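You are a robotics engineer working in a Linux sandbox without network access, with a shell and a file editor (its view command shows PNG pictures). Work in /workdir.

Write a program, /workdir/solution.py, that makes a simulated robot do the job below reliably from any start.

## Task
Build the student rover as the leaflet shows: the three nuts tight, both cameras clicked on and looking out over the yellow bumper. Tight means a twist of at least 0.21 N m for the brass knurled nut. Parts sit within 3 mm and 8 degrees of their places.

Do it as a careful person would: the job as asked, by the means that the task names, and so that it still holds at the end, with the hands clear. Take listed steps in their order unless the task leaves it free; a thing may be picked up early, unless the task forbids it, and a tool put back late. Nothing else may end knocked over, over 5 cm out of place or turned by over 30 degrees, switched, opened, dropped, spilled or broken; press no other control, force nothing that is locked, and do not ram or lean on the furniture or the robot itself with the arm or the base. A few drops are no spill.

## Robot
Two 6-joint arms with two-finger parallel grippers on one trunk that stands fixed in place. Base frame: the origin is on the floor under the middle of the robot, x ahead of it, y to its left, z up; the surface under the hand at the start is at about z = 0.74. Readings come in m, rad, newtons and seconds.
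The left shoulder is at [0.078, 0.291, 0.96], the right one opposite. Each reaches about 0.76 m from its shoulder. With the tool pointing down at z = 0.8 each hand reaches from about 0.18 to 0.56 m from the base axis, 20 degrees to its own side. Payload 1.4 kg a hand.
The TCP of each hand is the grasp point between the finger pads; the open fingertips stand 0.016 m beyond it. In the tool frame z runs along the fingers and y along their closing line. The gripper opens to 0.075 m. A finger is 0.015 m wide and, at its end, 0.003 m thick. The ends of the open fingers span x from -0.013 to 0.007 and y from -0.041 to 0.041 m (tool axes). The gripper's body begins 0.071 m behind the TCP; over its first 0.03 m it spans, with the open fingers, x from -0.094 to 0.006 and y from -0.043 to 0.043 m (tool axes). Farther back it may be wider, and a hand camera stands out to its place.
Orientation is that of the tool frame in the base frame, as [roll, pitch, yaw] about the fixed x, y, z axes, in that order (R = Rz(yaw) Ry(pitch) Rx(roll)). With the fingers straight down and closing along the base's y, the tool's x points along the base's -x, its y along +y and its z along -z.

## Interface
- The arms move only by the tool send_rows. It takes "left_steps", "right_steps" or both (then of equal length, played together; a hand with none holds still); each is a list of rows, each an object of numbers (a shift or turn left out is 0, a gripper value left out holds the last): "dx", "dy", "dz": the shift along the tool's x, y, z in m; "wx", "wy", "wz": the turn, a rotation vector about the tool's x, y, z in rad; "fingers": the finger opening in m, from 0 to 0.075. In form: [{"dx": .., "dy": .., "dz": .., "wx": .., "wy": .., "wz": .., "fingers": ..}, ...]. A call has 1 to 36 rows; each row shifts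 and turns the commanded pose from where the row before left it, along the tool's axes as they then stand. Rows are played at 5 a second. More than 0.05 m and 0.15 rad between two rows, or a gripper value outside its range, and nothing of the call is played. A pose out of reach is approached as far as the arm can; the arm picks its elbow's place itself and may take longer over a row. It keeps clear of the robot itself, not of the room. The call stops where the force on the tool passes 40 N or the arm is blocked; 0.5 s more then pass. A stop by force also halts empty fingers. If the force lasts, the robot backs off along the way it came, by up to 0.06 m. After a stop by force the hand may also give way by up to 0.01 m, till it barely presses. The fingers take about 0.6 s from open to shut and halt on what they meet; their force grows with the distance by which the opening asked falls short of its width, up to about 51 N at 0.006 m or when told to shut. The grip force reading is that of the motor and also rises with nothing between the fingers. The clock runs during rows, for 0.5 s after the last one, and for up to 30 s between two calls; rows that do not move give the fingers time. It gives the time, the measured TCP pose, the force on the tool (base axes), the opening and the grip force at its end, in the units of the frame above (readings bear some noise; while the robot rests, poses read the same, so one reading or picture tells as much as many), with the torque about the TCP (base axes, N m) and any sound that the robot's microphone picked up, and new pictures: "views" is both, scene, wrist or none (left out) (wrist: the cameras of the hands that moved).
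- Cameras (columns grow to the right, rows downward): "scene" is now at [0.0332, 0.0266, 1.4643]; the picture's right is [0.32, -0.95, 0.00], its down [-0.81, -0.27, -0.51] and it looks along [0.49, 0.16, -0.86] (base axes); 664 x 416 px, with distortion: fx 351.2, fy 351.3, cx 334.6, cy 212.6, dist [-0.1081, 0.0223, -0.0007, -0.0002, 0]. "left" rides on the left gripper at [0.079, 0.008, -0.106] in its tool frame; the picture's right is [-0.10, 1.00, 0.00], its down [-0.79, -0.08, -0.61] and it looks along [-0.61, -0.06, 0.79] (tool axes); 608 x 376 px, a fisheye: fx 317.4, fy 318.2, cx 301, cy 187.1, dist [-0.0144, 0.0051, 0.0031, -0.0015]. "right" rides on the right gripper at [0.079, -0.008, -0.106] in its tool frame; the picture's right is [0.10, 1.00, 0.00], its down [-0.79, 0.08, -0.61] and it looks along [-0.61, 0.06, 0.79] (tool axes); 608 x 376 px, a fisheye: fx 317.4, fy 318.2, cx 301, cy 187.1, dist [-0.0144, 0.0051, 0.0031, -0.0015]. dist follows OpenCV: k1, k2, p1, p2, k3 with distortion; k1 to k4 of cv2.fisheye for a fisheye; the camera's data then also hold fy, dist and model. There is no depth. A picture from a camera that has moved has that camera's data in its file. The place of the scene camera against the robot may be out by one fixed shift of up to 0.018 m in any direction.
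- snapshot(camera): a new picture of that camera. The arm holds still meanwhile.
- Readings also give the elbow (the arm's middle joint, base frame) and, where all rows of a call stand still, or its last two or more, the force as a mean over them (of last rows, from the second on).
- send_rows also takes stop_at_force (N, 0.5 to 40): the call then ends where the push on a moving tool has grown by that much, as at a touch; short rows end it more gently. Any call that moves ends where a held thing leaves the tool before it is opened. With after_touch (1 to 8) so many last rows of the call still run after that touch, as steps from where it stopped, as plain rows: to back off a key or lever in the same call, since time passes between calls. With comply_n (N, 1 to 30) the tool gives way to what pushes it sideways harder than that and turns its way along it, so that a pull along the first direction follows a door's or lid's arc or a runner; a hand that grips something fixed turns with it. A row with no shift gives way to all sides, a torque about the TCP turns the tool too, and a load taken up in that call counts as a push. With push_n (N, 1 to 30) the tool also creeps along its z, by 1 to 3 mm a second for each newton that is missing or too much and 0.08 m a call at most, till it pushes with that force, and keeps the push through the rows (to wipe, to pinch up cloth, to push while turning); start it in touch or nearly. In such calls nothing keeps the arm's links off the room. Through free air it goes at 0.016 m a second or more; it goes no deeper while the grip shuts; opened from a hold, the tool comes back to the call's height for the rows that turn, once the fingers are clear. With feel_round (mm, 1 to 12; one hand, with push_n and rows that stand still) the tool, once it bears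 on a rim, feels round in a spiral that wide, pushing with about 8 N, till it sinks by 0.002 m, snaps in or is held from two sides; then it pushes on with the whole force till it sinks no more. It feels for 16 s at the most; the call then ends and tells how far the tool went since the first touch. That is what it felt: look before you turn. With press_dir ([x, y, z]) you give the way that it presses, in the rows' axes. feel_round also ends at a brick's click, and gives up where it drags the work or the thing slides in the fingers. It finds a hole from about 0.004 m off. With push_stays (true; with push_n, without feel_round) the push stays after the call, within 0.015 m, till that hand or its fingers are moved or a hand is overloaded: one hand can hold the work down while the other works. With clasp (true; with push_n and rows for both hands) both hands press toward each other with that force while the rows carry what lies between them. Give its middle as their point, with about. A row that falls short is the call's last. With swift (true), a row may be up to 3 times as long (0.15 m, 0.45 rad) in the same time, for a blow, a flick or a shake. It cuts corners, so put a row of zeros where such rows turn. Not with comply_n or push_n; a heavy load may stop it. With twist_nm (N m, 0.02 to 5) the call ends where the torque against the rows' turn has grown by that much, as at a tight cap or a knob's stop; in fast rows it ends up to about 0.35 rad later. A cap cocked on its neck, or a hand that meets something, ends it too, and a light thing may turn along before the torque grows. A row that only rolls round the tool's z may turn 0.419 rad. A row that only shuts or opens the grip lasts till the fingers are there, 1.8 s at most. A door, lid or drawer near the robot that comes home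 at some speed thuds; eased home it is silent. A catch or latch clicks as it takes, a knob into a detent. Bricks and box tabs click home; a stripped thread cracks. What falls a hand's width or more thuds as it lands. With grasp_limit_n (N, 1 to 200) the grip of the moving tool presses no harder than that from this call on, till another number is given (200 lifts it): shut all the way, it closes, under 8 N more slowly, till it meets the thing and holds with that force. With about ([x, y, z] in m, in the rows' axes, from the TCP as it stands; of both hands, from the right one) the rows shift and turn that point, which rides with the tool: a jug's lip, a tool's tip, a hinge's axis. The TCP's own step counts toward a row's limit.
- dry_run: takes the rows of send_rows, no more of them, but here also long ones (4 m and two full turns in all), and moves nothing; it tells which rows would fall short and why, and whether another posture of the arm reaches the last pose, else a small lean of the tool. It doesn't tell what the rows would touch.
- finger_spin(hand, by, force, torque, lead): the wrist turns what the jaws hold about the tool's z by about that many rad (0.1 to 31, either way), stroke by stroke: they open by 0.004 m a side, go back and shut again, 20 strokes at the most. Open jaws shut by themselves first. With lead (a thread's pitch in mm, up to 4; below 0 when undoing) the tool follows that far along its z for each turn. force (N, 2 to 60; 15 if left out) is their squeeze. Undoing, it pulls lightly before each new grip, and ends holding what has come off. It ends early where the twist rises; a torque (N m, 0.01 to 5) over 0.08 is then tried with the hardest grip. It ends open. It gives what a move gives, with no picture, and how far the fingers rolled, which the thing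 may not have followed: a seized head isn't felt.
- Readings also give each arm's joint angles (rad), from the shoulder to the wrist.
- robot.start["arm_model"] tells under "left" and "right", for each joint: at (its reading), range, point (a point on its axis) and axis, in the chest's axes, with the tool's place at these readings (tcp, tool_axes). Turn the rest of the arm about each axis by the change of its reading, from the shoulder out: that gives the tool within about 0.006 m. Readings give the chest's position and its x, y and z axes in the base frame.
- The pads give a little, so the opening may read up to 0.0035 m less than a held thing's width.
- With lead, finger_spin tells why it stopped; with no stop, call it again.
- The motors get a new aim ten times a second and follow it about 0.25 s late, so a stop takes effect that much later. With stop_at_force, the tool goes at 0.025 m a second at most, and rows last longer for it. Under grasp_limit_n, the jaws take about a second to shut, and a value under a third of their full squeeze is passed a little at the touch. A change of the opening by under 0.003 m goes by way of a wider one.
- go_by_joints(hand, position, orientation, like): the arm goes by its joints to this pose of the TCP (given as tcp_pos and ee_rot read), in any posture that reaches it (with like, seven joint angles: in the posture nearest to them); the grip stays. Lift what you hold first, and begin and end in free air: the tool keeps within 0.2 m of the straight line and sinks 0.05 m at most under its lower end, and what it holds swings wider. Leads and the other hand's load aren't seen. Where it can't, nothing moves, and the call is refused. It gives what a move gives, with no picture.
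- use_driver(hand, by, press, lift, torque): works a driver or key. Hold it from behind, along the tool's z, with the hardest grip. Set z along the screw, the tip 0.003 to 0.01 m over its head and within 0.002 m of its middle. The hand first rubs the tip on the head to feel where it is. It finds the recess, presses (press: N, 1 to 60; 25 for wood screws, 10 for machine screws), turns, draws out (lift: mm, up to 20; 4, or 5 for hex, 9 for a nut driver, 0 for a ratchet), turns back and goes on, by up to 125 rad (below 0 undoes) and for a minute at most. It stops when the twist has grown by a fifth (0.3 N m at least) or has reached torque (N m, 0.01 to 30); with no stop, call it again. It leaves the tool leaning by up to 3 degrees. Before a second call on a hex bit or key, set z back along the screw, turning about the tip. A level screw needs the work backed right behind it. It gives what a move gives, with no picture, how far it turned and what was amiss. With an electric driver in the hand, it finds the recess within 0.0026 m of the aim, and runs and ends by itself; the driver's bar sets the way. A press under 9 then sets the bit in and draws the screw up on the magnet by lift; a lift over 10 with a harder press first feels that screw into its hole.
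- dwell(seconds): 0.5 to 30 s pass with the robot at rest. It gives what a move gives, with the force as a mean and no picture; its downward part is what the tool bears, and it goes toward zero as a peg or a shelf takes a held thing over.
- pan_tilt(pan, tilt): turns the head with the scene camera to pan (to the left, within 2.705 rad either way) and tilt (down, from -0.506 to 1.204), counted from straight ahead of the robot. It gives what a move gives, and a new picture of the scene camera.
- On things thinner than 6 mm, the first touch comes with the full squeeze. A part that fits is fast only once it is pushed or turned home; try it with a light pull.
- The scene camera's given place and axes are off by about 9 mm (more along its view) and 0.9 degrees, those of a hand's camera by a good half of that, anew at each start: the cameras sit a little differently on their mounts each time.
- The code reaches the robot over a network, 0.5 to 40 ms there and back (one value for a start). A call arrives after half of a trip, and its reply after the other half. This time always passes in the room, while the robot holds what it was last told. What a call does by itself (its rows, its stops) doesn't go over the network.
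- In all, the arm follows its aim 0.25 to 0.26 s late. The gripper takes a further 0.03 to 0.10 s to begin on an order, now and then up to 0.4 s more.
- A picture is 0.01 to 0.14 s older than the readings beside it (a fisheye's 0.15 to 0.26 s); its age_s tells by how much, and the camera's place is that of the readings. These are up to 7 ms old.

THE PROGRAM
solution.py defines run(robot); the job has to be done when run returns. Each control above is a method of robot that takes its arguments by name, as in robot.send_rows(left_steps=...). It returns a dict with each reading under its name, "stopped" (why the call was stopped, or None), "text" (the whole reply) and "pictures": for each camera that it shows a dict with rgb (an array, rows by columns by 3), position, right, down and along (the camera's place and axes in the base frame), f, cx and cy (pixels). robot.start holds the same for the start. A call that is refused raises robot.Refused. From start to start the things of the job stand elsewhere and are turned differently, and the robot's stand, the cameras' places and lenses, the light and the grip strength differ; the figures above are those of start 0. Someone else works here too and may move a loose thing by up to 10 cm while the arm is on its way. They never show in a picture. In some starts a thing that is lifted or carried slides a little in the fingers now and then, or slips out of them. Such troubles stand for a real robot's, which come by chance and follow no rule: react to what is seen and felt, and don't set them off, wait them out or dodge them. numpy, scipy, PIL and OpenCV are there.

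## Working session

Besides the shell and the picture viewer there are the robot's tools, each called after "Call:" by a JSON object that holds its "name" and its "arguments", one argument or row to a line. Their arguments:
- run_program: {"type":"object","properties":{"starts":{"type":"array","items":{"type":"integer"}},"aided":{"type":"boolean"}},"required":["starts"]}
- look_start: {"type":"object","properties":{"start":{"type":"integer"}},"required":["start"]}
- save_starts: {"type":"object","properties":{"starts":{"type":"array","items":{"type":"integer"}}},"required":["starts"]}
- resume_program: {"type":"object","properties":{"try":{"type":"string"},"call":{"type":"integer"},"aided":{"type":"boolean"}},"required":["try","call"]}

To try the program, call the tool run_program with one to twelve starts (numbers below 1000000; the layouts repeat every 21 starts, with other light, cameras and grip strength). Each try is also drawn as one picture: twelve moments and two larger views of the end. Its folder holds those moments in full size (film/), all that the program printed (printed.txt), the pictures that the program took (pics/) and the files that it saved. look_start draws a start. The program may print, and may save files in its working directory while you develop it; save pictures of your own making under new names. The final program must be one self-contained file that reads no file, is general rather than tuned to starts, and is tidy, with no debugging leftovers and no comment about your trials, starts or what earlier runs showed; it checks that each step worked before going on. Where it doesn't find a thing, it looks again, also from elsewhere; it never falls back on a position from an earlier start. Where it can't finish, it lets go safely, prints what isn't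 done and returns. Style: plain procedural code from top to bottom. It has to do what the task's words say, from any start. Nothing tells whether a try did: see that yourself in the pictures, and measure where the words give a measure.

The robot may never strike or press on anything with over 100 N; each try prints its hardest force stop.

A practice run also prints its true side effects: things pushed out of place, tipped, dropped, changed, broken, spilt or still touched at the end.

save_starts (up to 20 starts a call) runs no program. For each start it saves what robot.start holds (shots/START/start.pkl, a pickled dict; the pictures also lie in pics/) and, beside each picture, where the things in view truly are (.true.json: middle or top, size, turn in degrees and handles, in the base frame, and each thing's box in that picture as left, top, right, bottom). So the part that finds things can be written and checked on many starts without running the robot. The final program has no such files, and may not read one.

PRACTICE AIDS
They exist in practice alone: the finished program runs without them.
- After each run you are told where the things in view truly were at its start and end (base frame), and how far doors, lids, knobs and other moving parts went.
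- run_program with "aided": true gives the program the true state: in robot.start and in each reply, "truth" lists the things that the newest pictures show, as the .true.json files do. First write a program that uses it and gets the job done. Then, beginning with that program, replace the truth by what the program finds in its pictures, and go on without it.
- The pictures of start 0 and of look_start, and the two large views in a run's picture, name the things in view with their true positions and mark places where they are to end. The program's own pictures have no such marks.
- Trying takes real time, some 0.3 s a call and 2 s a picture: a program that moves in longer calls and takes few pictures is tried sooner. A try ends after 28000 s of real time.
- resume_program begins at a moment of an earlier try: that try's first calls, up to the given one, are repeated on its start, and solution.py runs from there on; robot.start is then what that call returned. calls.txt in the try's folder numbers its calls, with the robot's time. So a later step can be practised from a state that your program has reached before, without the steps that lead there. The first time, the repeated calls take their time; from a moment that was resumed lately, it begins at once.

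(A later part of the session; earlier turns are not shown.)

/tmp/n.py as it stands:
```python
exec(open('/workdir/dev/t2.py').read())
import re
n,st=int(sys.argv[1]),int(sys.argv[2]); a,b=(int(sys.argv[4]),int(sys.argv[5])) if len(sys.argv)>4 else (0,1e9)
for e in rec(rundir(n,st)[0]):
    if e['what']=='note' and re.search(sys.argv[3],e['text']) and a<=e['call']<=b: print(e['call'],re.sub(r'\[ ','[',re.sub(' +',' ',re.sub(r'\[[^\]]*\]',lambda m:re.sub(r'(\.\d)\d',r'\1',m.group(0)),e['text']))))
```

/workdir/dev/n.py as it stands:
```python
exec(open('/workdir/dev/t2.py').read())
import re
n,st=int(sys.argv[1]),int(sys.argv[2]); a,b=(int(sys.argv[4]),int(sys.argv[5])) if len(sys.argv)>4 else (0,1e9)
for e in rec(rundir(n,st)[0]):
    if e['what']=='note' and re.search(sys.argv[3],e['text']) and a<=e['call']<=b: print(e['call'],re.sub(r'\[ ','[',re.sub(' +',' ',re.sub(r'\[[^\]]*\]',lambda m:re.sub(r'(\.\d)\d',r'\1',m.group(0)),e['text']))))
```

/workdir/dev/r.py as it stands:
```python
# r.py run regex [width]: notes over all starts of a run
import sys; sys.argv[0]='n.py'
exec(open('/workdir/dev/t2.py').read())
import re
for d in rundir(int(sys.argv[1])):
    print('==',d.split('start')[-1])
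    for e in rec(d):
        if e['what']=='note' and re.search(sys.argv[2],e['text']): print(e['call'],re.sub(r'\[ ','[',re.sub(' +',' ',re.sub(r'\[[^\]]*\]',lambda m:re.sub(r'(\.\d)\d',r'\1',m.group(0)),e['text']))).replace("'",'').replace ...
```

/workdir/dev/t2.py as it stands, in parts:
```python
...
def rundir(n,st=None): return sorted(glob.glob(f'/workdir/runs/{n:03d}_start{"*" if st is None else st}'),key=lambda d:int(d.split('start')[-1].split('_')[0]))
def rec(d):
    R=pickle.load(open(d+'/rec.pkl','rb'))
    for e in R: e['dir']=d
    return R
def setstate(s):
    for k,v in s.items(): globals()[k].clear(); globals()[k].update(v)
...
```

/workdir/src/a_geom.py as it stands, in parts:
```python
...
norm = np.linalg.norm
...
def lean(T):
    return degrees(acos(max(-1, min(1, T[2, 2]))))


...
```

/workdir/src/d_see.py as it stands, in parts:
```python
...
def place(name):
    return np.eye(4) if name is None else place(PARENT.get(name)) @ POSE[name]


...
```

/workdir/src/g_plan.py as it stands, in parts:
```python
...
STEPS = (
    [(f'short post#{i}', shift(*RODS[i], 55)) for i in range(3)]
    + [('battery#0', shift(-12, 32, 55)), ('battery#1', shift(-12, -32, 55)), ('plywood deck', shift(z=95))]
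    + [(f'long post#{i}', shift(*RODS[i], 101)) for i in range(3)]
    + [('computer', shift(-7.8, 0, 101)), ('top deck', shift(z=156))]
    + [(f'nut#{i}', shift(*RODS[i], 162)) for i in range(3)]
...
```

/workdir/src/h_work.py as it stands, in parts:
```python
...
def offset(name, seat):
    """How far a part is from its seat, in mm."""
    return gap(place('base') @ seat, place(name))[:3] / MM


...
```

Call:
{"name": "run_program", "arguments": {
  "starts": [100,101,102,103,104,105,106,107,108,109,110,111],
  "aided": true
}}

```text
start 100: the program ran to its end; ended at 1301 s after 865 calls; force stops 0; side effects: rt nut is still touched; picture: runs/021_start100/film.png
truly, at the start (base frame, m): round drive base middle [0.465, 0.252, 0.826], turned -89.0 degrees; blue battery pack middle [0.458, 0.083, 0.755], turned -91.0 degrees; blue battery pack middle [0.451, -0.009, 0.755], turned -102.0 degrees; short black post middle [0.534, 0.02, 0.774], turned -90.0 degrees; long silver post middle [0.586, 0.02, 0.782], turned -90.0 degrees; short black post middle [0.534, -0.03, 0.774], turned -90.0 degrees; long silver post middle [0.586, -0.03, 0.782], turned -90.0 degrees; short black post middle [0.534, -0.08, 0.774], turned -90.0 degrees; long silver post middle [0.586, -0.08, 0.782], turned -90.0 degrees; plywood deck middle [0.343, 0.495, 0.748], turned -90.0 degrees; mini computer middle [0.435, -0.121, 0.754], turned -110.0 degrees; black top deck middle [0.523, 0.492, 0.75], turned -91.0 degrees; mast rod middle [0.534, -0.13, 0.789], turned -90.0 degrees; mast rod middle [0.586, -0.13, 0.789], turned -90.0 degrees; red crossbar middle [0.291, 0.251, 0.751], turned -103.0 degrees; brass knurled nut middle [0.354, 0.096, 0.748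], turned -177.0 degrees
truly, at the end (base frame, m): round drive base middle [0.449, 0.44, 0.826], turned 33.0 degrees; short black post middle [0.402, 0.374, 0.815], turned 72.0 degrees; long silver post middle [0.401, 0.375, 0.868], turned 65.0 degrees; plywood deck middle [0.446, 0.444, 0.843], turned 33.0 degrees; black top deck middle [0.447, 0.443, 0.906], turned 33.0 degrees; mast rod middle [0.534, -0.13, 0.789], turned -90.0 degrees; mast rod middle [0.586, -0.13, 0.789], turned -90.0 degrees; red crossbar middle [0.291, 0.251, 0.751], turned -103.0 degrees; brass knurled nut middle [0.528, 0.456, 0.917], turned -115.0 degrees; brass knurled nut middle [0.402, 0.375, 0.91], turned -25.0 degrees; brass knurled nut middle [0.417, 0.489, 0.91], turned -39.0 degrees; stereo camera middle [0.289, -0.028, 0.753], turned -102.0 degrees; white mast camera middle [0.286, 0.154, 0.757], turned -106.0 degrees; leaflet middle [0.774, 0.283, 0.873], turned -99.0 degrees; blue tape gun middle [0.459, 0.749, 0.769], turned 10.0 degrees; yellow cover plate middle [0.44, -0.325, 0.747], turned -90.0 degrees
nut: the left arm stopped: stopped in row 18 (left hand): the torque grew by the amount asked; the commanded pose is now the measured one
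nut: the left arm stopped: stopped in row 26 (left hand): the arm was blocked; the commanded pose is now the measured one
nut: the left arm stopped: stopped in row 7 (left hand): the arm was blocked; the commanded pose is now the measured one
nut: the left arm stopped: stopped in row 7 (left hand): the arm was blocked; the commanded pose is now the measured one
nut: the left arm stopped: stopped in row 7 (left hand): the arm was blocked; the commanded pose is now the measured one
nut: the left arm stopped: stopped in row 7 (left hand): the arm was blocked; the commanded pose is now the measured one
Stopping: the nut could not be fitted
The hands are not clear: the left arm stopped: stopped in row 10 (left hand): the arm was blocked; the commanded pose is now the measured one
Not done: nut, black camera, mast, mast, crossbar, white camera

start 101: the program ran to its end; ended at 1590 s after 1023 calls; force stops 0; side effects: none; picture: runs/021_start101/film.png
truly, at the start (base frame, m): round drive base middle [0.472, 0.21, 0.826], turned -99.0 degrees; blue battery pack middle [0.452, 0.04, 0.755], turned -70.0 degrees; blue battery pack middle [0.461, -0.035, 0.755], turned -100.0 degrees; short black post middle [0.534, 0.02, 0.774], turned -90.0 degrees; long silver post middle [0.586, 0.02, 0.782], turned -90.0 degrees; short black post middle [0.534, -0.03, 0.774], turned -90.0 degrees; long silver post middle [0.586, -0.03, 0.782], turned -90.0 degrees; short black post middle [0.534, -0.08, 0.774], turned -90.0 degrees; long silver post middle [0.586, -0.08, 0.782], turned -90.0 degrees; plywood deck middle [0.333, 0.465, 0.748], turned -90.0 degrees; mini computer middle [0.463, -0.115, 0.754], turned -81.0 degrees; black top deck middle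 [0.532, 0.517, 0.75], turned -97.0 degrees; mast rod middle [0.534, -0.13, 0.789], turned -90.0 degrees; mast rod middle [0.586, -0.13, 0.789], turned -90.0 degrees; red crossbar middle [0.305, 0.26, 0.751], turned -89.0 degrees; brass knurled nut middle [0.376, 0.03, 0.748], turned 175.0 degrees
truly, at the end (base frame, m): round drive base middle [0.431, 0.36, 0.826], turned -5.0 degrees; long silver post middle [0.353, 0.337, 0.868], turned 44.0 degrees; plywood deck middle [0.432, 0.363, 0.843], turned -5.0 degrees; black top deck middle [0.431, 0.364, 0.906], turned -5.0 degrees; mast rod middle [0.534, -0.13, 0.789], turned -90.0 degrees; mast rod middle [0.586, -0.13, 0.789], turned -90.0 degrees; red crossbar middle [0.305, 0.26, 0.751], turned -89.0 degrees; brass knurled nut middle [0.354, 0.337, 0.91], turned 3.0 degrees; brass knurled nut middle [0.437, 0.418, 0.91], turned -114.0 degrees; brass knurled nut middle [0.349, -0.104, 0.748], turned 164.0 degrees; stereo camera middle [0.305, -0.009, 0.753], turned -109.0 degrees; white mast camera middle [0.294, 0.149, 0.757], turned -113.0 degrees; yellow cover plate middle [0.44, -0.325, 0.747], turned -90.0 degrees; red spoke plate middle [0.545, -0.47, 0.747], turned -90.0 degrees; black roller middle [0.32, -0.384, 0.756], turned -90.0 degrees; black roller middle [0.32, -0.43, 0.756], turned -90.0 degrees
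nut: the nut is not where it was
nut: the left arm stopped: stopped in row 12 (left hand): the torque grew by the amount asked; the commanded pose is now the measured one
nut: the left arm stopped: stopped in row 11 (left hand): the arm was blocked; the commanded pose is now the measured one
nut: the left arm stopped: stopped in row 8 (left hand): the arm was blocked; the commanded pose is now the measured one
nut: the left arm stopped: stopped in row 8 (left hand): the arm was blocked; the commanded pose is now the measured one
nut: the nut is not where it was
nut: the nut is not where it was
nut: the nut is not where it was
nut: the nut is not where it was
nut: the nut is not where it was
nut: the nut is not where it was
Stopping: the nut could not be fitted
Not done: nut, nut, black camera, mast, mast, crossbar, white camera

start 102: the program ran to its end; ended at 1934 s after 1326 calls; force stops 0; side effects: none; picture: runs/021_start102/film.png
truly, at the start (base frame, m): round drive base middle [0.481, 0.209, 0.826], turned -93.0 degrees; blue battery pack middle [0.461, 0.044, 0.755], turned -87.0 degrees; blue battery pack middle [0.44, -0.015, 0.755], turned -93.0 degrees; short black post middle [0.534, 0.02, 0.774], turned -90.0 degrees; long silver post middle [0.586, 0.02, 0.782], turned -90.0 degrees; short black post middle [0.534, -0.03, 0.774], turned -90.0 degrees; long silver post middle [0.586, -0.03, 0.782], turned -90.0 degrees; short black post middle [0.534, -0.08, 0.774], turned -90.0 degrees; long silver post middle [0.586, -0.08, 0.782], turned -90.0 degrees; plywood deck middle [0.341, 0.463, 0.748], turned -94.0 degrees; mini computer middle [0.458, -0.123, 0.754], turned -112.0 degrees; black top deck middle [0.531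, 0.455, 0.75], turned -82.0 degrees; mast rod middle [0.534, -0.13, 0.789], turned -90.0 degrees; mast rod middle [0.586, -0.13, 0.789], turned -90.0 degrees; red crossbar middle [0.319, 0.278, 0.751], turned -110.0 degrees; brass knurled nut middle [0.377, 0.041, 0.748], turned 174.0 degrees
truly, at the end (base frame, m): round drive base middle [0.481, 0.21, 0.826], turned -93.0 degrees; long silver post middle [0.446, 0.136, 0.868], turned -83.0 degrees; plywood deck middle [0.485, 0.21, 0.843], turned -93.0 degrees; black top deck middle [0.485, 0.209, 0.906], turned -94.0 degrees; mast rod middle [0.492, 0.168, 0.951], turned -63.0 degrees; mast rod middle [0.498, 0.248, 0.951], turned -52.0 degrees; red crossbar middle [0.495, 0.208, 0.997], turned -93.0 degrees; brass knurled nut middle [0.539, 0.206, 0.91], turned 106.0 degrees; brass knurled nut middle [0.455, 0.286, 0.91], turned -178.0 degrees; brass knurled nut middle [0.446, 0.136, 0.91], turned 177.0 degrees; stereo camera middle [0.437, 0.212, 0.915], turned -94.0 degrees; white mast camera middle [0.495, 0.208, 1.017], turned -93.0 degrees; yellow cover plate middle [0.44, -0.325, 0.747], turned -90.0 degrees; red spoke plate middle [0.545, -0.47, 0.747], turned -90.0 degrees; black roller middle [0.32, -0.384, 0.756], turned -90.0 degrees; black roller middle [0.32, -0.43, 0.756], turned -90.0 degrees
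The rover is built.

start 103: the program ran to its end; ended at 2119 s after 1397 calls; force stops 0; side effects: none; picture: runs/021_start103/film.png
truly, at the start (base frame, m): round drive base middle [0.511, 0.231, 0.826], turned -79.0 degrees; blue battery pack middle [0.449, 0.046, 0.755], turned -75.0 degrees; blue battery pack middle [0.435, -0.029, 0.755], turned -90.0 degrees; short black post middle [0.534, 0.02, 0.774], turned -90.0 degrees; long silver post middle [0.586, 0.02, 0.782], turned -90.0 degrees; short black post middle [0.534, -0.03, 0.774], turned -90.0 degrees; long silver post middle [0.586, -0.03, 0.782], turned -90.0 degrees; short black post middle [0.534, -0.08, 0.774], turned -90.0 degrees; long silver post middle [0.586, -0.08, 0.782], turned -90.0 degrees; plywood deck middle [0.345, 0.501, 0.748], turned -86.0 degrees; mini computer middle [0.43, -0.101, 0.754], turned -99.0 degrees; black top deck middle [0.529, 0.503, 0.75], turned -97.0 degrees; mast rod middle [0.534, -0.13, 0.789], turned -90.0 degrees; mast rod middle [0.586, -0.13, 0.789], turned -90.0 degrees; red crossbar middle [0.323, 0.304, 0.751], turned -76.0 degrees; brass knurled nut middle [0.373, 0.038, 0.748], turned -179.0 degrees
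truly, at the end (base frame, m): round drive base middle [0.511, 0.231, 0.826], turned -79.0 degrees; long silver post middle [0.467, 0.299, 0.868], turned -58.0 degrees; long silver post middle [0.496, 0.151, 0.868], turned -70.0 degrees; plywood deck middle [0.515, 0.231, 0.843], turned -79.0 degrees; mini computer middle [0.503, 0.229, 0.855], turned -79.0 degrees; black top deck middle [0.516, 0.231, 0.906], turned -79.0 degrees; mast rod middle [0.533, 0.193, 0.951], turned -59.0 degrees; mast rod middle [0.518, 0.272, 0.951], turned -48.0 degrees; red crossbar middle [0.526, 0.233, 0.997], turned -78.0 degrees; brass knurled nut middle [0.467, 0.299, 0.91], turned -157.0 degrees; brass knurled nut middle [0.568, 0.242, 0.91], turned -156.0 degrees; brass knurled nut middle [0.496, 0.151, 0.91], turned -172.0 degrees; stereo camera middle [0.469, 0.222, 0.915], turned -79.0 degrees; white mast camera middle [0.526, 0.233, 1.017], turned -78.0 degrees; yellow cover plate middle [0.44, -0.325, 0.747], turned -90.0 degrees; red spoke plate middle [0.545, -0.47, 0.747], turned -90.0 degrees
plywood deck: the plywood deck sat badly in the fingers
crossbar: the fingers missed the crossbar
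crossbar: the fingers missed the crossbar
crossbar: the fingers missed the crossbar
The rover is built.

start 104: the program ran to its end; ended at 1927 s after 1275 calls; force stops 0; side effects: none; picture: runs/021_start104/film.png
truly, at the start (base frame, m): round drive base middle [0.484, 0.204, 0.826], turned -85.0 degrees; blue battery pack middle [0.431, 0.036, 0.755], turned -86.0 degrees; blue battery pack middle [0.454, -0.037, 0.755], turned -92.0 degrees; short black post middle [0.534, 0.02, 0.774], turned -90.0 degrees; long silver post middle [0.586, 0.02, 0.782], turned -90.0 degrees; short black post middle [0.534, -0.03, 0.774], turned -90.0 degrees; long silver post middle [0.586, -0.03, 0.782], turned -90.0 degrees; short black post middle [0.534, -0.08, 0.774], turned -90.0 degrees; long silver post middle [0.586, -0.08, 0.782], turned -90.0 degrees; plywood deck middle [0.351, 0.463, 0.748], turned -99.0 degrees; mini computer middle [0.446, -0.151, 0.754], turned -85.0 degrees; black top deck middle [0.529, 0.475, 0.75], turned -87.0 degrees; mast rod middle [0.534, -0.13, 0.789], turned -90.0 degrees; mast rod middle [0.586, -0.13, 0.789], turned -90.0 degrees; red crossbar middle [0.317, 0.256, 0.751], turned -73.0 degrees; brass knurled nut middle [0.333, 0.068, 0.748], turned 175.0 degrees
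truly, at the end (base frame, m): round drive base middle [0.484, 0.205, 0.826], turned -85.0 degrees; long silver post middle [0.46, 0.127, 0.868], turned -76.0 degrees; plywood deck middle [0.488, 0.205, 0.843], turned -85.0 degrees; black top deck middle [0.488, 0.204, 0.906], turned -86.0 degrees; mast rod middle [0.502, 0.165, 0.951], turned -66.0 degrees; mast rod middle [0.496, 0.245, 0.951], turned -54.0 degrees; red crossbar middle [0.499, 0.205, 0.997], turned -85.0 degrees; brass knurled nut middle [0.448, 0.277, 0.91], turned -160.0 degrees; brass knurled nut middle [0.46, 0.127, 0.91], turned 167.0 degrees; brass knurled nut middle [0.542, 0.209, 0.91], turned -159.0 degrees; stereo camera middle [0.441, 0.201, 0.915], turned -85.0 degrees; white mast camera middle [0.499, 0.205, 1.017], turned -85.0 degrees; yellow cover plate middle [0.44, -0.325, 0.747], turned -90.0 degrees; black roller middle [0.32, -0.384, 0.756], turned -90.0 degrees; black roller middle [0.32, -0.43, 0.756], turned -90.0 degrees; red spoke plate middle [0.545, -0.47, 0.747], turned -90.0 degrees
The rover is built.

start 105: the program ran to its end; ended at 1896 s after 1250 calls; force stops 0; side effects: none; picture: runs/021_start105/film.png
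truly, at the start (base frame, m): round drive base middle [0.482, 0.208, 0.826], turned -79.0 degrees; blue battery pack middle [0.465, 0.041, 0.755], turned -93.0 degrees; blue battery pack middle [0.438, -0.038, 0.755], turned -93.0 degrees; short black post middle [0.534, 0.02, 0.774], turned -90.0 degrees; long silver post middle [0.586, 0.02, 0.782], turned -90.0 degrees; short black post middle [0.534, -0.03, 0.774], turned -90.0 degrees; long silver post middle [0.586, -0.03, 0.782], turned -90.0 degrees; short black post middle [0.534, -0.08, 0.774], turned -90.0 degrees; long silver post middle [0.586, -0.08, 0.782], turned -90.0 degrees; plywood deck middle [0.345, 0.503, 0.748], turned -95.0 degrees; mini computer middle [0.453, -0.135, 0.754], turned -92.0 degrees; black top deck middle [0.541, 0.499, 0.75], turned -104.0 degrees; mast rod middle [0.534, -0.13, 0.789], turned -90.0 degrees; mast rod middle [0.586, -0.13, 0.789], turned -90.0 degrees; red crossbar middle [0.293, 0.306, 0.751], turned -94.0 degrees; brass knurled nut middle [0.307, 0.05, 0.748], turned -177.0 degrees
truly, at the end (base frame, m): round drive base middle [0.482, 0.208, 0.826], turned -79.0 degrees; long silver post middle [0.439, 0.276, 0.868], turned -60.0 degrees; long silver post middle [0.467, 0.129, 0.868], turned -80.0 degrees; plywood deck middle [0.486, 0.209, 0.843], turned -79.0 degrees; black top deck middle [0.486, 0.208, 0.906], turned -79.0 degrees; mast rod middle [0.504, 0.171, 0.951], turned -59.0 degrees; mast rod middle [0.489, 0.25, 0.951], turned -54.0 degrees; red crossbar middle [0.496, 0.21, 0.997], turned -79.0 degrees; brass knurled nut middle [0.467, 0.129, 0.91], turned 144.0 degrees; brass knurled nut middle [0.438, 0.276, 0.91], turned -157.0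 degrees; brass knurled nut middle [0.539, 0.219, 0.91], turned -131.0 degrees; stereo camera middle [0.439, 0.199, 0.915], turned -79.0 degrees; white mast camera middle [0.496, 0.21, 1.017], turned -79.0 degrees; yellow cover plate middle [0.44, -0.325, 0.747], turned -90.0 degrees; black roller middle [0.32, -0.384, 0.756], turned -90.0 degrees; black roller middle [0.32, -0.43, 0.756], turned -90.0 degrees
The rover is built.

start 106: the program ran to its end; ended at 1924 s after 1273 calls; force stops 0; side effects: none; picture: runs/021_start106/film.png
truly, at the start (base frame, m): round drive base middle [0.499, 0.238, 0.826], turned -87.0 degrees; blue battery pack middle [0.451, 0.031, 0.755], turned -91.0 degrees; blue battery pack middle [0.542, 0.081, 0.755], turned -78.0 degrees; short black post middle [0.534, 0.02, 0.774], turned -90.0 degrees; long silver post middle [0.586, 0.02, 0.782], turned -90.0 degrees; short black post middle [0.534, -0.03, 0.774], turned -90.0 degrees; long silver post middle [0.586, -0.03, 0.782], turned -90.0 degrees; short black post middle [0.534, -0.08, 0.774], turned -90.0 degrees; long silver post middle [0.586, -0.08, 0.782], turned -90.0 degrees; plywood deck middle [0.351, 0.496, 0.748], turned -88.0 degrees; mini computer middle [0.459, -0.131, 0.754], turned -63.0 degrees; black top deck middle [0.53, 0.476, 0.75], turned -87.0 degrees; mast rod middle [0.534, -0.13, 0.789], turned -90.0 degrees; mast rod middle [0.586, -0.13, 0.789], turned -90.0 degrees; red crossbar middle [0.332, 0.287, 0.751], turned -64.0 degrees; brass knurled nut middle [0.351, 0.065, 0.748], turned -171.0 degrees
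truly, at the end (base frame, m): round drive base middle [0.499, 0.238, 0.826], turned -87.0 degrees; short black post middle [0.472, 0.162, 0.815], turned -67.0 degrees; long silver post middle [0.472, 0.162, 0.868], turned -78.0 degrees; plywood deck middle [0.503, 0.239, 0.843], turned -88.0 degrees; black top deck middle [0.503, 0.238, 0.906], turned -87.0 degrees; mast rod middle [0.515, 0.198, 0.951], turned -56.0 degrees; mast rod middle [0.512, 0.278, 0.951], turned -47.0 degrees; red crossbar middle [0.514, 0.238, 0.997], turned -88.0 degrees; brass knurled nut middle [0.472, 0.162, 0.91], turned -179.0 degrees; brass knurled nut middle [0.557, 0.241, 0.91], turned 172.0 degrees; brass knurled nut middle [0.465, 0.312, 0.91], turned -148.0 degrees; stereo camera middle [0.455, 0.236, 0.915], turned -88.0 degrees; white mast camera middle [0.514, 0.238, 1.017], turned -87.0 degrees; yellow cover plate middle [0.44, -0.325, 0.747], turned -90.0 degrees; black roller middle [0.32, -0.384, 0.756], turned -90.0 degrees; red spoke plate middle [0.545, -0.47, 0.747], turned -90.0 degrees
top deck: the top deck is not where it was
crossbar: the fingers missed the crossbar
The rover is built.

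start 107: the program ran to its end; ended at 1930 s after 1305 calls; force stops 0; side effects: none; picture: runs/021_start107/film.png
truly, at the start (base frame, m): round drive base middle [0.488, 0.23, 0.826], turned -80.0 degrees; blue battery pack middle [0.458, 0.058, 0.755], turned -88.0 degrees; blue battery pack middle [0.457, -0.011, 0.755], turned -82.0 degrees; short black post middle [0.534, 0.02, 0.774], turned -90.0 degrees; long silver post middle [0.586, 0.02, 0.782], turned -90.0 degrees; short black post middle [0.534, -0.03, 0.774], turned -90.0 degrees; long silver post middle [0.586, -0.03, 0.782], turned -90.0 degrees; short black post middle [0.534, -0.08, 0.774], turned -90.0 degrees; long silver post middle [0.586, -0.08, 0.782], turned -90.0 degrees; plywood deck middle [0.367, 0.511, 0.748], turned -94.0 degrees; mini computer middle [0.421, -0.145, 0.754], turned -101.0 degrees; black top deck middle [0.533, 0.494, 0.75], turned -87.0 degrees; mast rod middle [0.534, -0.13, 0.789], turned -90.0 degrees; mast rod middle [0.586, -0.13, 0.789], turned -90.0 degrees; red crossbar middle [0.296, 0.245, 0.751], turned -111.0 degrees; brass knurled nut middle [0.362, 0.032, 0.748], turned 179.0 degrees
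truly, at the end (base frame, m): round drive base middle [0.488, 0.23, 0.826], turned -80.0 degrees; long silver post middle [0.445, 0.299, 0.868], turned -59.0 degrees; short black post middle [0.471, 0.151, 0.815], turned -70.0 degrees; long silver post middle [0.471, 0.151, 0.868], turned -70.0 degrees; plywood deck middle [0.491, 0.231, 0.843], turned -80.0 degrees; black top deck middle [0.491, 0.23, 0.906], turned -80.0 degrees; mast rod middle [0.509, 0.193, 0.951], turned -57.0 degrees; mast rod middle [0.494, 0.272, 0.951], turned -48.0 degrees; red crossbar middle [0.502, 0.232, 0.997], turned -80.0 degrees; brass knurled nut middle [0.445, 0.299, 0.91], turned -153.0 degrees; brass knurled nut middle [0.545, 0.24, 0.91], turned -171.0 degrees; brass knurled nut middle [0.471, 0.151, 0.91], turned -132.0 degrees; stereo camera middle [0.444, 0.222, 0.915], turned -80.0 degrees; white mast camera middle [0.502, 0.232, 1.017], turned -79.0 degrees; yellow cover plate middle [0.44, -0.325, 0.747], turned -90.0 degrees; black roller middle [0.32, -0.384, 0.756], turned -90.0 degrees
nut: the nut is not where it was
The rover is built.

start 108: the program ran to its end; ended at 1938 s after 1256 calls; force stops 0; side effects: none; picture: runs/021_start108/film.png
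truly, at the start (base frame, m): round drive base middle [0.483, 0.23, 0.826], turned -98.0 degrees; blue battery pack middle [0.462, 0.056, 0.755], turned -105.0 degrees; blue battery pack middle [0.441, -0.004, 0.755], turned -91.0 degrees; short black post middle [0.534, 0.02, 0.774], turned -90.0 degrees; long silver post middle [0.586, 0.02, 0.782], turned -90.0 degrees; short black post middle [0.534, -0.03, 0.774], turned -90.0 degrees; long silver post middle [0.586, -0.03, 0.782], turned -90.0 degrees; short black post middle [0.534, -0.08, 0.774], turned -90.0 degrees; long silver post middle [0.586, -0.08, 0.782], turned -90.0 degrees; plywood deck middle [0.354, 0.489, 0.748], turned -88.0 degrees; mini computer middle [0.462, -0.101, 0.754], turned -84.0 degrees; black top deck middle [0.539, 0.475, 0.75], turned -90.0 degrees; mast rod middle [0.534, -0.13, 0.789], turned -90.0 degrees; mast rod middle [0.586, -0.13, 0.789], turned -90.0 degrees; red crossbar middle [0.299, 0.262, 0.751], turned -70.0 degrees; brass knurled nut middle [0.383, 0.068, 0.748], turned 159.0 degrees
truly, at the end (base frame, m): round drive base middle [0.483, 0.23, 0.826], turned -98.0 degrees; long silver post middle [0.444, 0.159, 0.868], turned -68.0 degrees; plywood deck middle [0.488, 0.229, 0.843], turned -98.0 degrees; black top deck middle [0.488, 0.228, 0.906], turned -98.0 degrees; mast rod middle [0.492, 0.187, 0.951], turned -65.0 degrees; mast rod middle [0.503, 0.267, 0.951], turned -60.0 degrees; red crossbar middle [0.498, 0.227, 0.997], turned -98.0 degrees; brass knurled nut middle [0.541, 0.222, 0.91], turned 170.0 degrees; brass knurled nut middle [0.443, 0.159, 0.91], turned -158.0 degrees; brass knurled nut middle [0.464, 0.308, 0.91], turned -132.0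 degrees; stereo camera middle [0.44, 0.235, 0.915], turned -98.0 degrees; white mast camera middle [0.498, 0.227, 1.017], turned -95.0 degrees; yellow cover plate middle [0.44, -0.325, 0.747], turned -90.0 degrees; red spoke plate middle [0.545, -0.47, 0.747], turned -90.0 degrees; black roller middle [0.32, -0.384, 0.756], turned -90.0 degrees; black roller middle [0.32, -0.43, 0.756], turned -90.0 degrees
plywood deck: the left arm stopped: stopped in row 2 (left hand): the held thing left the tool; the commanded pose is now the measured one
The rover is built.

start 109: the program ran to its end; ended at 1828 s after 1211 calls; force stops 0; side effects: none; picture: runs/021_start109/film.png
truly, at the start (base frame, m): round drive base middle [0.485, 0.219, 0.826], turned -97.0 degrees; blue battery pack middle [0.462, 0.04, 0.755], turned -97.0 degrees; blue battery pack middle [0.433, -0.018, 0.755], turned -91.0 degrees; short black post middle [0.534, 0.02, 0.774], turned -90.0 degrees; long silver post middle [0.586, 0.02, 0.782], turned -90.0 degrees; short black post middle [0.534, -0.03, 0.774], turned -90.0 degrees; long silver post middle [0.586, -0.03, 0.782], turned -90.0 degrees; short black post middle [0.534, -0.08, 0.774], turned -90.0 degrees; long silver post middle [0.586, -0.08, 0.782], turned -90.0 degrees; plywood deck middle [0.339, 0.501, 0.748], turned -93.0 degrees; mini computer middle [0.454, -0.101, 0.754], turned -84.0 degrees; black top deck middle [0.538, 0.455, 0.75], turned -88.0 degrees; mast rod middle [0.534, -0.13, 0.789], turned -90.0 degrees; mast rod middle [0.586, -0.13, 0.789], turned -90.0 degrees; red crossbar middle [0.306, 0.251, 0.751], turned -79.0 degrees; brass knurled nut middle [0.353, 0.043, 0.748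], turned 166.0 degrees
truly, at the end (base frame, m): round drive base middle [0.485, 0.219, 0.826], turned -97.0 degrees; long silver post middle [0.446, 0.148, 0.868], turned -79.0 degrees; plywood deck middle [0.489, 0.218, 0.843], turned -97.0 degrees; black top deck middle [0.49, 0.218, 0.906], turned -97.0 degrees; mast rod middle [0.495, 0.177, 0.951], turned -64.0 degrees; mast rod middle [0.505, 0.257, 0.951], turned -55.0 degrees; red crossbar middle [0.5, 0.217, 0.997], turned -97.0 degrees; brass knurled nut middle [0.464, 0.297, 0.91], turned 157.0 degrees; brass knurled nut middle [0.543, 0.212, 0.91], turned -155.0 degrees; brass knurled nut middle [0.446, 0.148, 0.91], turned -173.0 degrees; stereo camera middle [0.442, 0.224, 0.915], turned -97.0 degrees; white mast camera middle [0.5, 0.217, 1.017], turned -97.0 degrees; yellow cover plate middle [0.44, -0.325, 0.747], turned -90.0 degrees; black roller middle [0.32, -0.384, 0.756], turned -90.0 degrees; black roller middle [0.32, -0.43, 0.756], turned -90.0 degrees; black roller middle [0.32, -0.476, 0.756], turned -90.0 degrees
The rover is built.

start 110: the program ran to its end; ended at 1970 s after 1289 calls; force stops 0; side effects: none; picture: runs/021_start110/film.png
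truly, at the start (base frame, m): round drive base middle [0.479, 0.215, 0.826], turned -73.0 degrees; blue battery pack middle [0.434, 0.045, 0.755], turned -89.0 degrees; blue battery pack middle [0.452, -0.027, 0.755], turned -97.0 degrees; short black post middle [0.534, 0.02, 0.774], turned -90.0 degrees; long silver post middle [0.586, 0.02, 0.782], turned -90.0 degrees; short black post middle [0.534, -0.03, 0.774], turned -90.0 degrees; long silver post middle [0.586, -0.03, 0.782], turned -90.0 degrees; short black post middle [0.534, -0.08, 0.774], turned -90.0 degrees; long silver post middle [0.586, -0.08, 0.782], turned -90.0 degrees; plywood deck middle [0.335, 0.472, 0.748], turned -91.0 degrees; mini computer middle [0.469, -0.118, 0.754], turned -93.0 degrees; black top deck middle [0.532, 0.483, 0.75], turned -90.0 degrees; mast rod middle [0.534, -0.13, 0.789], turned -90.0 degrees; mast rod middle [0.586, -0.13, 0.789], turned -90.0 degrees; red crossbar middle [0.306, 0.224, 0.751], turned -92.0 degrees; brass knurled nut middle [0.356, 0.044, 0.748], turned -145.0 degrees
truly, at the end (base frame, m): round drive base middle [0.479, 0.215, 0.826], turned -73.0 degrees; long silver post middle [0.429, 0.278, 0.868], turned -54.0 degrees; long silver post middle [0.472, 0.135, 0.868], turned -74.0 degrees; plywood deck middle [0.483, 0.217, 0.843], turned -73.0 degrees; black top deck middle [0.482, 0.216, 0.906], turned -73.0 degrees; mast rod middle [0.503, 0.181, 0.951], turned -63.0 degrees; mast rod middle [0.48, 0.258, 0.951], turned -53.0 degrees; red crossbar middle [0.492, 0.219, 0.997], turned 107.0 degrees; brass knurled nut middle [0.429, 0.279, 0.91], turned -130.0 degrees; brass knurled nut middle [0.472, 0.135, 0.91], turned 150.0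 degrees; brass knurled nut middle [0.535, 0.232, 0.91], turned -161.0 degrees; stereo camera middle [0.436, 0.203, 0.915], turned -73.0 degrees; white mast camera middle [0.492, 0.219, 1.017], turned -73.0 degrees; yellow cover plate middle [0.44, -0.325, 0.747], turned -90.0 degrees; red spoke plate middle [0.545, -0.47, 0.747], turned -90.0 degrees; black roller middle [0.32, -0.384, 0.756], turned -90.0 degrees
plywood deck: the plywood deck sat badly in the fingers
The rover is built.

start 111: the program ran to its end; ended at 1850 s after 1219 calls; force stops 0; side effects: none; picture: runs/021_start111/film.png
truly, at the start (base frame, m): round drive base middle [0.476, 0.236, 0.826], turned -91.0 degrees; blue battery pack middle [0.515, 0.091, 0.755], turned -89.0 degrees; blue battery pack middle [0.435, 0.034, 0.755], turned -80.0 degrees; short black post middle [0.534, 0.02, 0.774], turned -90.0 degrees; long silver post middle [0.586, 0.02, 0.782], turned -90.0 degrees; short black post middle [0.534, -0.03, 0.774], turned -90.0 degrees; long silver post middle [0.586, -0.03, 0.782], turned -90.0 degrees; short black post middle [0.534, -0.08, 0.774], turned -90.0 degrees; long silver post middle [0.586, -0.08, 0.782], turned -90.0 degrees; plywood deck middle [0.35, 0.472, 0.748], turned -95.0 degrees; mini computer middle [0.455, -0.118, 0.754], turned -80.0 degrees; black top deck middle [0.536, 0.475, 0.75], turned -81.0 degrees; mast rod middle [0.534, -0.13, 0.789], turned -90.0 degrees; mast rod middle [0.586, -0.13, 0.789], turned -90.0 degrees; red crossbar middle [0.298, 0.261, 0.751], turned -87.0 degrees; brass knurled nut middle [0.343, 0.062, 0.748], turned 163.0 degrees
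truly, at the end (base frame, m): round drive base middle [0.476, 0.236, 0.826], turned -91.0 degrees; short black post middle [0.445, 0.161, 0.815], turned -70.0 degrees; long silver post middle [0.445, 0.161, 0.868], turned -71.0 degrees; plywood deck middle [0.48, 0.235, 0.843], turned -90.0 degrees; black top deck middle [0.48, 0.235, 0.906], turned -91.0 degrees; mast rod middle [0.49, 0.195, 0.951], turned -60.0 degrees; mast rod middle [0.491, 0.275, 0.951], turned -50.0 degrees; red crossbar middle [0.491, 0.235, 0.997], turned -91.0 degrees; brass knurled nut middle [0.534, 0.235, 0.91], turned 174.0 degrees; brass knurled nut middle [0.445, 0.161, 0.91], turned -165.0 degrees; brass knurled nut middle [0.447, 0.311, 0.91], turned -140.0 degrees; stereo camera middle [0.432, 0.236, 0.915], turned -91.0 degrees; white mast camera middle [0.491, 0.235, 1.017], turned -90.0 degrees; yellow cover plate middle [0.44, -0.325, 0.747], turned -90.0 degrees; black roller middle [0.32, -0.384, 0.756], turned -90.0 degrees; black roller middle [0.32, -0.43, 0.756], turned -90.0 degrees
The rover is built.
```

```bash
cd /workdir; python3 dev/r.py 21 'TROUBLE|SEEK|REFIND|CRASH|REFUSED' 150 | sed 's/the left arm stopped: stopped//' | awk '!/REFIND.*True False/ || NR<400' | head -90
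```

```text
== 100
834 TROUBLE nut#2  in row 18 (left hand): the torque grew by the amount asked [insert, enter, swing, steer, g, steer, play, c
840 TROUBLE nut#2  in row 26 (left hand): the arm was blocked [park_both, park, travel, steer, g, steer, play, check_stop]
846 TROUBLE nut#2  in row 7 (left hand): the arm was blocked [park_both, park, travel, steer, g, steer, play, check_stop]
852 TROUBLE nut#2  in row 7 (left hand): the arm was blocked [park_both, park, travel, steer, g, steer, play, check_stop]
858 TROUBLE nut#2  in row 7 (left hand): the arm was blocked [park_both, park, travel, steer, g, steer, play, check_stop]
864 TROUBLE nut#2  in row 7 (left hand): the arm was blocked [park_both, park, travel, steer, g, steer, play, check_stop]
== 101
509 TROUBLE nut#0 the nut is not where it was [fetch, pick, approach]
519 REFIND nut#0 True False [35.8 -30.9 ]
519 REFIND nut#1 True False [-9.4 13.4]
519 REFIND nut#2 True False [-1.1 16.5]
558 TROUBLE nut#0  in row 12 (left hand): the torque grew by the amount asked [insert, enter, swing, steer, g, steer, play, c
567 TROUBLE nut#0  in row 11 (left hand): the arm was blocked [park_both, park, travel, steer, g, steer, play, check_stop]
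573 TROUBLE nut#0  in row 8 (left hand): the arm was blocked [park_both, park, travel, steer, g, steer, play, check_stop]
579 TROUBLE nut#0  in row 8 (left hand): the arm was blocked [park_both, park, travel, steer, g, steer, play, check_stop]
589 REFIND base True False [-37.1 150.1]
589 REFIND nut#0 False True [-438.6 -394.9]
600 SEEK nut#0 [0.4 0.3] 3 True 40.03 0.7 [442.9 414.9 908.6] 1.26
756 TROUBLE nut#1 the nut is not where it was [fetch, pick, approach]
769 TROUBLE nut#1 the nut is not where it was [fetch, pick, approach]
779 REFIND nut#1 True True [0.2 0.3]
794 SEEK nut#1 [0.3 0.0] 3 True 45.2 0.72 [370.6 29.9 759.7] 171.56
949 TROUBLE nut#1 the nut is not where it was [tighten]
959 REFIND nut#1 False True [-357.3 -336.4]
970 SEEK nut#1 [0.3 0.3] 3 True 11.42 0.67 [354.4 337.5 901.7] 1.19
973 TROUBLE nut#1 the nut is not where it was [approach]
983 REFIND nut#1 False True [-354.1 -336.9]
994 SEEK nut#1 [0.3 0.3] 3 True 10.8 0.66 [354.0 337.7 901.8] 1.14
997 TROUBLE nut#1 the nut is not where it was [approach]
1007 REFIND nut#1 False True [-354.0 -337.1]
1018 SEEK nut#1 [0.3 0.3] 3 True 10.99 0.67 [354.0 337.5 901.7] 1.27
1021 TROUBLE nut#1 the nut is not where it was [approach]
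== 102
== 103
232 TROUBLE plywood deck the plywood deck sat badly in the fingers [insert]
1204 TROUBLE crossbar the fingers missed the crossbar [fetch, pick]
1225 TROUBLE crossbar the fingers missed the crossbar [fetch, pick]
1235 REFIND crossbar True True [0.1 0.2]
1246 SEEK crossbar [0.3 0.3 ] 3 True 171.3 0.83 [365.7 298.4 739.9 ] 1.73
1260 TROUBLE crossbar the fingers missed the crossbar [fetch, pick]
1270 REFIND crossbar True True [4.0 -8.4 ]
1281 SEEK crossbar [0.3 0.3] 3 True 162.11 0.83 [388.4 308.5 740.3] 1.72
== 104
== 105
== 106
422 TROUBLE top deck the top deck is not where it was [fetch, pick, approach]
432 REFIND top deck True False [-21.4 96.7 ]
1153 TROUBLE crossbar the fingers missed the crossbar [fetch, pick]
== 107
535 TROUBLE nut#0 the nut is not where it was [fetch, pick, approach]
545 REFIND nut#0 True False [71.5 -46.0]
== 108
212 TROUBLE plywood deck  in row 2 (left hand): the held thing left the tool [insert, travel, steer, g, steer, play, check_st
222 REFIND nut#1 True False [-0.5 14.3]
222 REFIND plywood deck True True [1.3 -3.3]
233 SEEK plywood deck [0.3 0.4] 3 True 519.4 0.74 [355.3 486.8 739.9] 0.35
== 109
== 110
266 TROUBLE plywood deck the plywood deck sat badly in the fingers [insert]
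== 111
```

```bash
cd /workdir; cat > /tmp/a.py <<'E'
import sys; sys.argv[0]='n.py'
exec(open('/workdir/dev/t2.py').read())
for d in rundir(21):
    R=rec(d); o=d[-3:]
    C=[e for e in R if e['what']=='call']
    for i,e in enumerate(C):
        if 'twist_nm' in e['opts']:
            o+=' | %d %.2f>%.2f f%.0f%s'%(e['call'],C[i-1]['reply']['left_ft_torque'][2],e['reply']['left_ft_torque'][2],norm(e['reply']['left_contact_force']),' STOP' if e['reply']['stopped'] else '')
    print(o)
E
python3 /tmp/a.py; python3 dev/n.py 21 100 'PLAN|ENGAGE|hover|PULL' 800 840;  python3 dev/n.py 21 101 'PLAN|ENGAGE|hover|PULL|pick look|stroke' 500 625; python3 dev/r.py 21 'PULL' | cut -c1-50 | awk '{printf "%s %s; ", $1,$5} END {print ""}'
```

```text
100 | 501 0.05>0.07 f10 | 665 -0.04>0.08 f10 | 834 -0.01>0.00 f1 STOP
101 | 558 0.02>-0.02 f1 STOP | 876 0.03>0.07 f6
102 | 539 0.00>0.07 f9 | 743 -0.01>0.12 f6 | 915 -0.05>0.01 f9
103 | 548 0.03>0.10 f11 | 769 -0.05>0.08 f6 | 936 0.00>0.07 f9
104 | 535 0.00>0.14 f9 | 725 0.00>0.09 f6 | 888 -0.02>0.11 f12
105 | 524 0.01>0.10 f12 | 694 -0.02>0.07 f6 | 876 -0.04>0.08 f7
106 | 531 -0.03>0.08 f10 | 727 0.02>0.06 f5 | 883 -0.03>0.10 f6
107 | 586 0.01>0.10 f11 | 786 -0.05>0.08 f7 | 941 0.02>0.11 f4
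108 | 525 0.02>0.11 f12 | 717 0.03>0.09 f8 | 866 0.01>0.09 f10
109 | 503 -0.02>0.12 f9 | 707 -0.02>0.08 f8 | 862 0.02>0.05 f7
110 | 600 0.01>0.11 f10 | 784 0.02>0.09 f6 | 917 0.04>0.08 f11
111 | 526 0.02>0.10 f6 | 702 0.00>0.10 f7 | 848 0.02>0.06 f10
809 hover 0 [-0.4 -1.1 13.8] [0.0 0.0 -0.1]
813 hover 1 [0.2 -0.4 2.3] [-0.0 -0.8 -1.2]
817 hover 2 [-0.8 0.6 1.3] [0.0 -0.7 -2.0]
822 hover 3 [-0.3 1.2 2.8] [0.0 -1.0 -3.0]
827 hover 4 [-0.1 -0.7 4.2] [-0.2 -1.3 -0.9]
831 hover 5 [-0.0 -0.0 4.9 ] [-0.2 -1.5 -1.7]
833 ENGAGE nut#2 [1.4 0.0 -0.8] [2.8, -2.0, 11.4]
506 PLAN nut#0 1.39 left 27 l0 p15 y-50 rel15
509 pick look nut#0 0.04 [1.2 0.1 -1.0 6.7 -4.5 5.4]
519 PLAN nut#0 1.36 left 27 l0 p15 y-50 rel15
522 pick look nut#0 0.6 [1.6 0.6 -1.5 7.1 -5.9 6.2]
525 pick look nut#0 0.59 [0.4 -0.7 -2.4 7.7 -4.1 2.1]
537 hover 0 [-1.1 -0.8 7.2 ] [0.0 0.1 -0.0]
544 hover 1 [0.8 -0.2 -0.5 ] [-0.3 -0.9 -0.0]
550 hover 2 [1.1 -0.5 -0.6] [-0.7 -1.6 -0.8]
554 hover 3 [0.8 -0.2 3.9] [-0.7 -1.9 -1. ]
557 ENGAGE nut#0 [1.8 -0.5 -0.9] [5.5, -1.3, 14.2]
603 pick look nut#0 0.62 [0.2 0.7 1.1 2.1 -2.6 6.8]
606 pick look nut#0 0.57 [0.4 -0.5 0.8 0.0 -1.2 4.0]
610 stroke 150 [0.3 -0.1 6.9] 0.45 0.78 [-2.8 1.8 0.0 -14.7 -2.5 8.0]
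618 stroke 150 [0.3 -0.1 6.4] 0.43 0.77 [-1.9 1.1 0.0 -6.1 1.6 2.5 ]
== ; 503 6.8]; 667 6.8]; == ; 879 4.4]; == ; 541 6.9]; 745 5.9]; 917 7.6]; == ; 550 7.4]; 771 7.3]; 938 6.4]; == ; 537 7.1]; 727 6.5]; 890 7.3; == ; 526 7.9; 696 6.1]; 878 7.6]; == ; 533 7.3]; 729 5.7]; 885 7.5; == ; 589 7.5]; 788 6.0]; 943 6.6]; == ; 527 7.2]; 719 6.2]; 868 7.1]; == ; 505 7.3]; 709 7.0]; 864 7.0]; == ; 602 7.3]; 786 7.2]; 919 7.5; == ; 528 7.3]; 704 6.4]; 850 7.1]; 
```

```bash
cd /workdir; cat > /tmp/a.py <<'E'
import sys; sys.argv[0]='n.py'
exec(open('/workdir/dev/t2.py').read())
for st,a,b in ((100,831,841),(101,555,568)):
    R=rec(rundir(21,st)[0])
    for e in R:
        if a<=e['call']<=b and e['what'] in('call','truth'):
            r=e.get('reply',e); T=[t for t in r.get('truth',[]) if 'nut' in t['name'] and t['centre'][2]>.911]
            print(e['call'],e.get('name'),r.get('time_s'),r.get('left_tcp_pos'),r.get('left_ee_rot'),r.get('left_contact_force'),r.get('left_ft_torque'),r.get('left_width'),r.get('heard'),[(t['centre'],t.get('yaw'),t['tilt']) for t in T] if e['what']=='truth' else '')
for d in rundir(21):
    R=rec(d); o=d[-3:]
    for i,e in enumerate(R):
        if e['what']=='note' and e['text'].startswith('ENGAGE nut'):
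            m=[x for x in R[:i] if x['what']=='measure'][-1]; setstate(m['after']); n=e['text'].split()[1]
            o+=' | %s %.1f'%(offset(n,dict(STEPS)[n]).round(1),lean(place(n)))
    print(o)
E
python3 /tmp/a.py; python3 dev/n.py 21 101 '^end' 600 760 | awk '{printf "%s/%s ", $3,$4}'
```

```text
831 None None None None None None None None [([0.435, 0.177, 0.923], -166.0, 1)]
832 send_rows 1244.2 [0.4351, 0.174, 0.9294] [-3.14, 0.143, 2.779] [2.8, -2.0, 11.4] [0.1, 0.11, -0.01] 0.0266 None 
833 None None None None None None None None [([0.437, 0.176, 0.917], -165.0, 0)]
834 send_rows 1250.7 [0.4388, 0.1739, 0.9322] [3.075, 0.085, 0.862] [0.3, -0.7, -0.3] [0.26, 0.38, 0.0] 0.0266 None 
835 send_rows 1252.4 [0.4386, 0.1739, 0.9322] [3.075, 0.085, 0.862] [-2.1, -0.1, -3.0] [0.23, 0.38, -0.03] 0.0266 None 
836 send_rows 1253.7 [0.438, 0.1747, 0.9335] [3.082, 0.089, 0.864] [-5.3, 1.6, -13.8] [0.01, -0.35, -0.02] 0.0266 None 
837 send_rows 1255.4 [0.438, 0.1747, 0.9336] [3.082, 0.089, 0.864] [-4.7, 1.5, -13.6] [0.01, -0.31, 0.0] 0.0266 None 
838 send_rows 1256.3 [0.4379, 0.1747, 0.9336] [3.082, 0.089, 0.864] [-4.7, 1.4, -13.6] [0.03, -0.35, -0.03] 0.0266 None 
839 send_rows 1257.3 [0.4379, 0.1747, 0.9336] [3.082, 0.089, 0.864] [-4.0, 1.8, -13.3] [0.02, -0.31, -0.03] 0.0266 None 
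840 send_rows 1263.0 [0.4123, 0.4318, 0.9971] [3.091, 0.468, -2.939] [-0.6, 1.1, -6.5] [-0.21, 0.33, 0.0] 0.0266 None 
841 send_rows 1264.7 [0.4128, 0.4332, 0.9966] [3.08, 0.466, -2.958] [-1.0, 1.1, -8.3] [-0.12, 0.15, 0.04] 0.0266 None 
555 send_rows 767.8 [0.5269, 0.1997, 0.9306] [3.119, 0.283, 2.812] [5.5, -1.3, 14.2] [-0.02, 0.13, 0.02] 0.0267 None 
556 None None None None None None None None [([0.53, 0.2, 0.917], -175.0, 0)]
557 None None None None None None None None [([0.53, 0.2, 0.917], -175.0, 0)]
558 send_rows 772.1 [0.528, 0.2027, 0.9321] [3.107, 0.265, 1.777] [0.2, 0.3, 0.7] [0.01, 0.58, -0.02] 0.0267 None 
559 send_rows 773.8 [0.5279, 0.2026, 0.9321] [3.107, 0.265, 1.777] [-3.5, 0.2, -2.2] [0.03, 0.25, -0.01] 0.0267 None 
560 send_rows 775.2 [0.5278, 0.2027, 0.9322] [3.127, 0.258, 1.782] [-12.6, 2.5, -7.5] [-0.01, -0.33, 0.06] 0.0267 None 
561 send_rows 776.9 [0.5278, 0.2027, 0.9323] [3.128, 0.257, 1.782] [-12.0, 2.7, -7.6] [-0.04, -0.23, 0.01] 0.0267 None 
562 send_rows 777.9 [0.5279, 0.2027, 0.9323] [3.128, 0.257, 1.782] [-11.8, 2.3, -7.9] [-0.01, -0.16, 0.0] 0.0267 None 
563 send_rows 778.8 [0.5279, 0.2027, 0.9323] [3.128, 0.257, 1.782] [-11.9, 2.3, -6.9] [0.01, -0.23, 0.04] 0.0267 None 
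564 send_rows 780.5 [0.5279, 0.2027, 0.9323] [3.128, 0.257, 1.782] [-12.1, 2.3, -6.9] [-0.01, -0.33, 0.01] 0.0267 None 
565 send_rows 784.3 [0.5279, 0.2027, 0.9323] [3.128, 0.257, 1.782] [-10.7, 1.9, -6.4] [0.0, -0.28, 0.06] 0.0267 None 
566 go_by_joints 785.0 [0.5279, 0.2027, 0.9323] [3.128, 0.257, 1.782] [-11.1, 1.1, -7.7] [-0.01, -0.28, 0.06] 0.0267 None 
567 send_rows 787.7 [0.484, 0.3435, 0.9344] [3.102, 0.211, 2.63] [-7.0, 5.1, -5.0] [-0.71, 0.32, 0.05] 0.0267 None 
568 send_rows 789.5 [0.4849, 0.3434, 0.9333] [3.1, 0.209, 2.609] [-4.2, 4.2, -3.9] [-0.43, 0.19, 0.05] 0.0265 None 
100 | [1.  0.2 7. ] 1.4 | [1.5 0.2 7.1] 1.4 | [1.5 0.1 7.1] 1.1
101 | [ 1.9 -0.6  7.1] 2.0 | [ 0.3 -0.4 -0.7] 0.5
102 | [1.1 0.4 7.2] 0.7 | [0.3 0.  7. ] 0.6 | [ 0.5 -0.   7.7] 0.7
103 | [0.3 0.7 7.6] 0.8 | [-0.2  0.1  7. ] 1.3 | [-0.1  0.1  7. ] 0.5
104 | [0.6 0.  7.3] 1.5 | [0.8 0.5 6.2] 1.7 | [0.3 0.4 7.2] 1.0
105 | [-0.9  0.6  7.8] 0.4 | [0.7 0.4 6.1] 1.3 | [-0.1  0.4  7.3] 0.8
106 | [ 0.1 -0.3  7.4] 0.6 | [1.2 0.4 6. ] 1.6 | [0.2 0.2 7.1] 0.6
107 | [-0.2  0.4  7.8] 0.7 | [1.5 0.4 6.6] 1.4 | [0.4 0.1 7.3] 1.0
108 | [0.4 0.5 7.2] 0.9 | [0.6 0.3 6.6] 1.3 | [-0.   0.2  7.2] 0.6
109 | [-0.3  0.3  7.6] 0.5 | [0.2 0.4 6.8] 1.1 | [-0.1  0.4  7.1] 1.0
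110 | [ 0.3 -0.   7.6] 0.7 | [0.9 0.2 7.8] 0.9 | [ 1.4 -0.1  7.2] 0.8
111 | [0.  0.4 7.4] 0.8 | [0.5 0.3 6.8] 1.7 | [0.5 0.1 6.7] 1.3
150/0.12 150/0.11 150/0.08 150/0.1 150/0.1 150/0.07 150/0.11 150/0.09 150/0.09 150/0.11 150/0.11 94/0.11 13/0.09 13/0.08 13/0.11 13/0.13 4/0.07 13/0.11 13/0.12 13/0.12 13/0.08 13/0.08 13/0.08 13/0.1 13/0.11 13/0.1 13/0.13 13/0.12 7/0.09 13/0.12 13/0.12 13/0.1 13/0.07 13/0.14 13/0.12 13/0.09 13/0.12 13/0.11 13/0.13 13/0.19 7/0.15 13/0.32 13/0.56 
```

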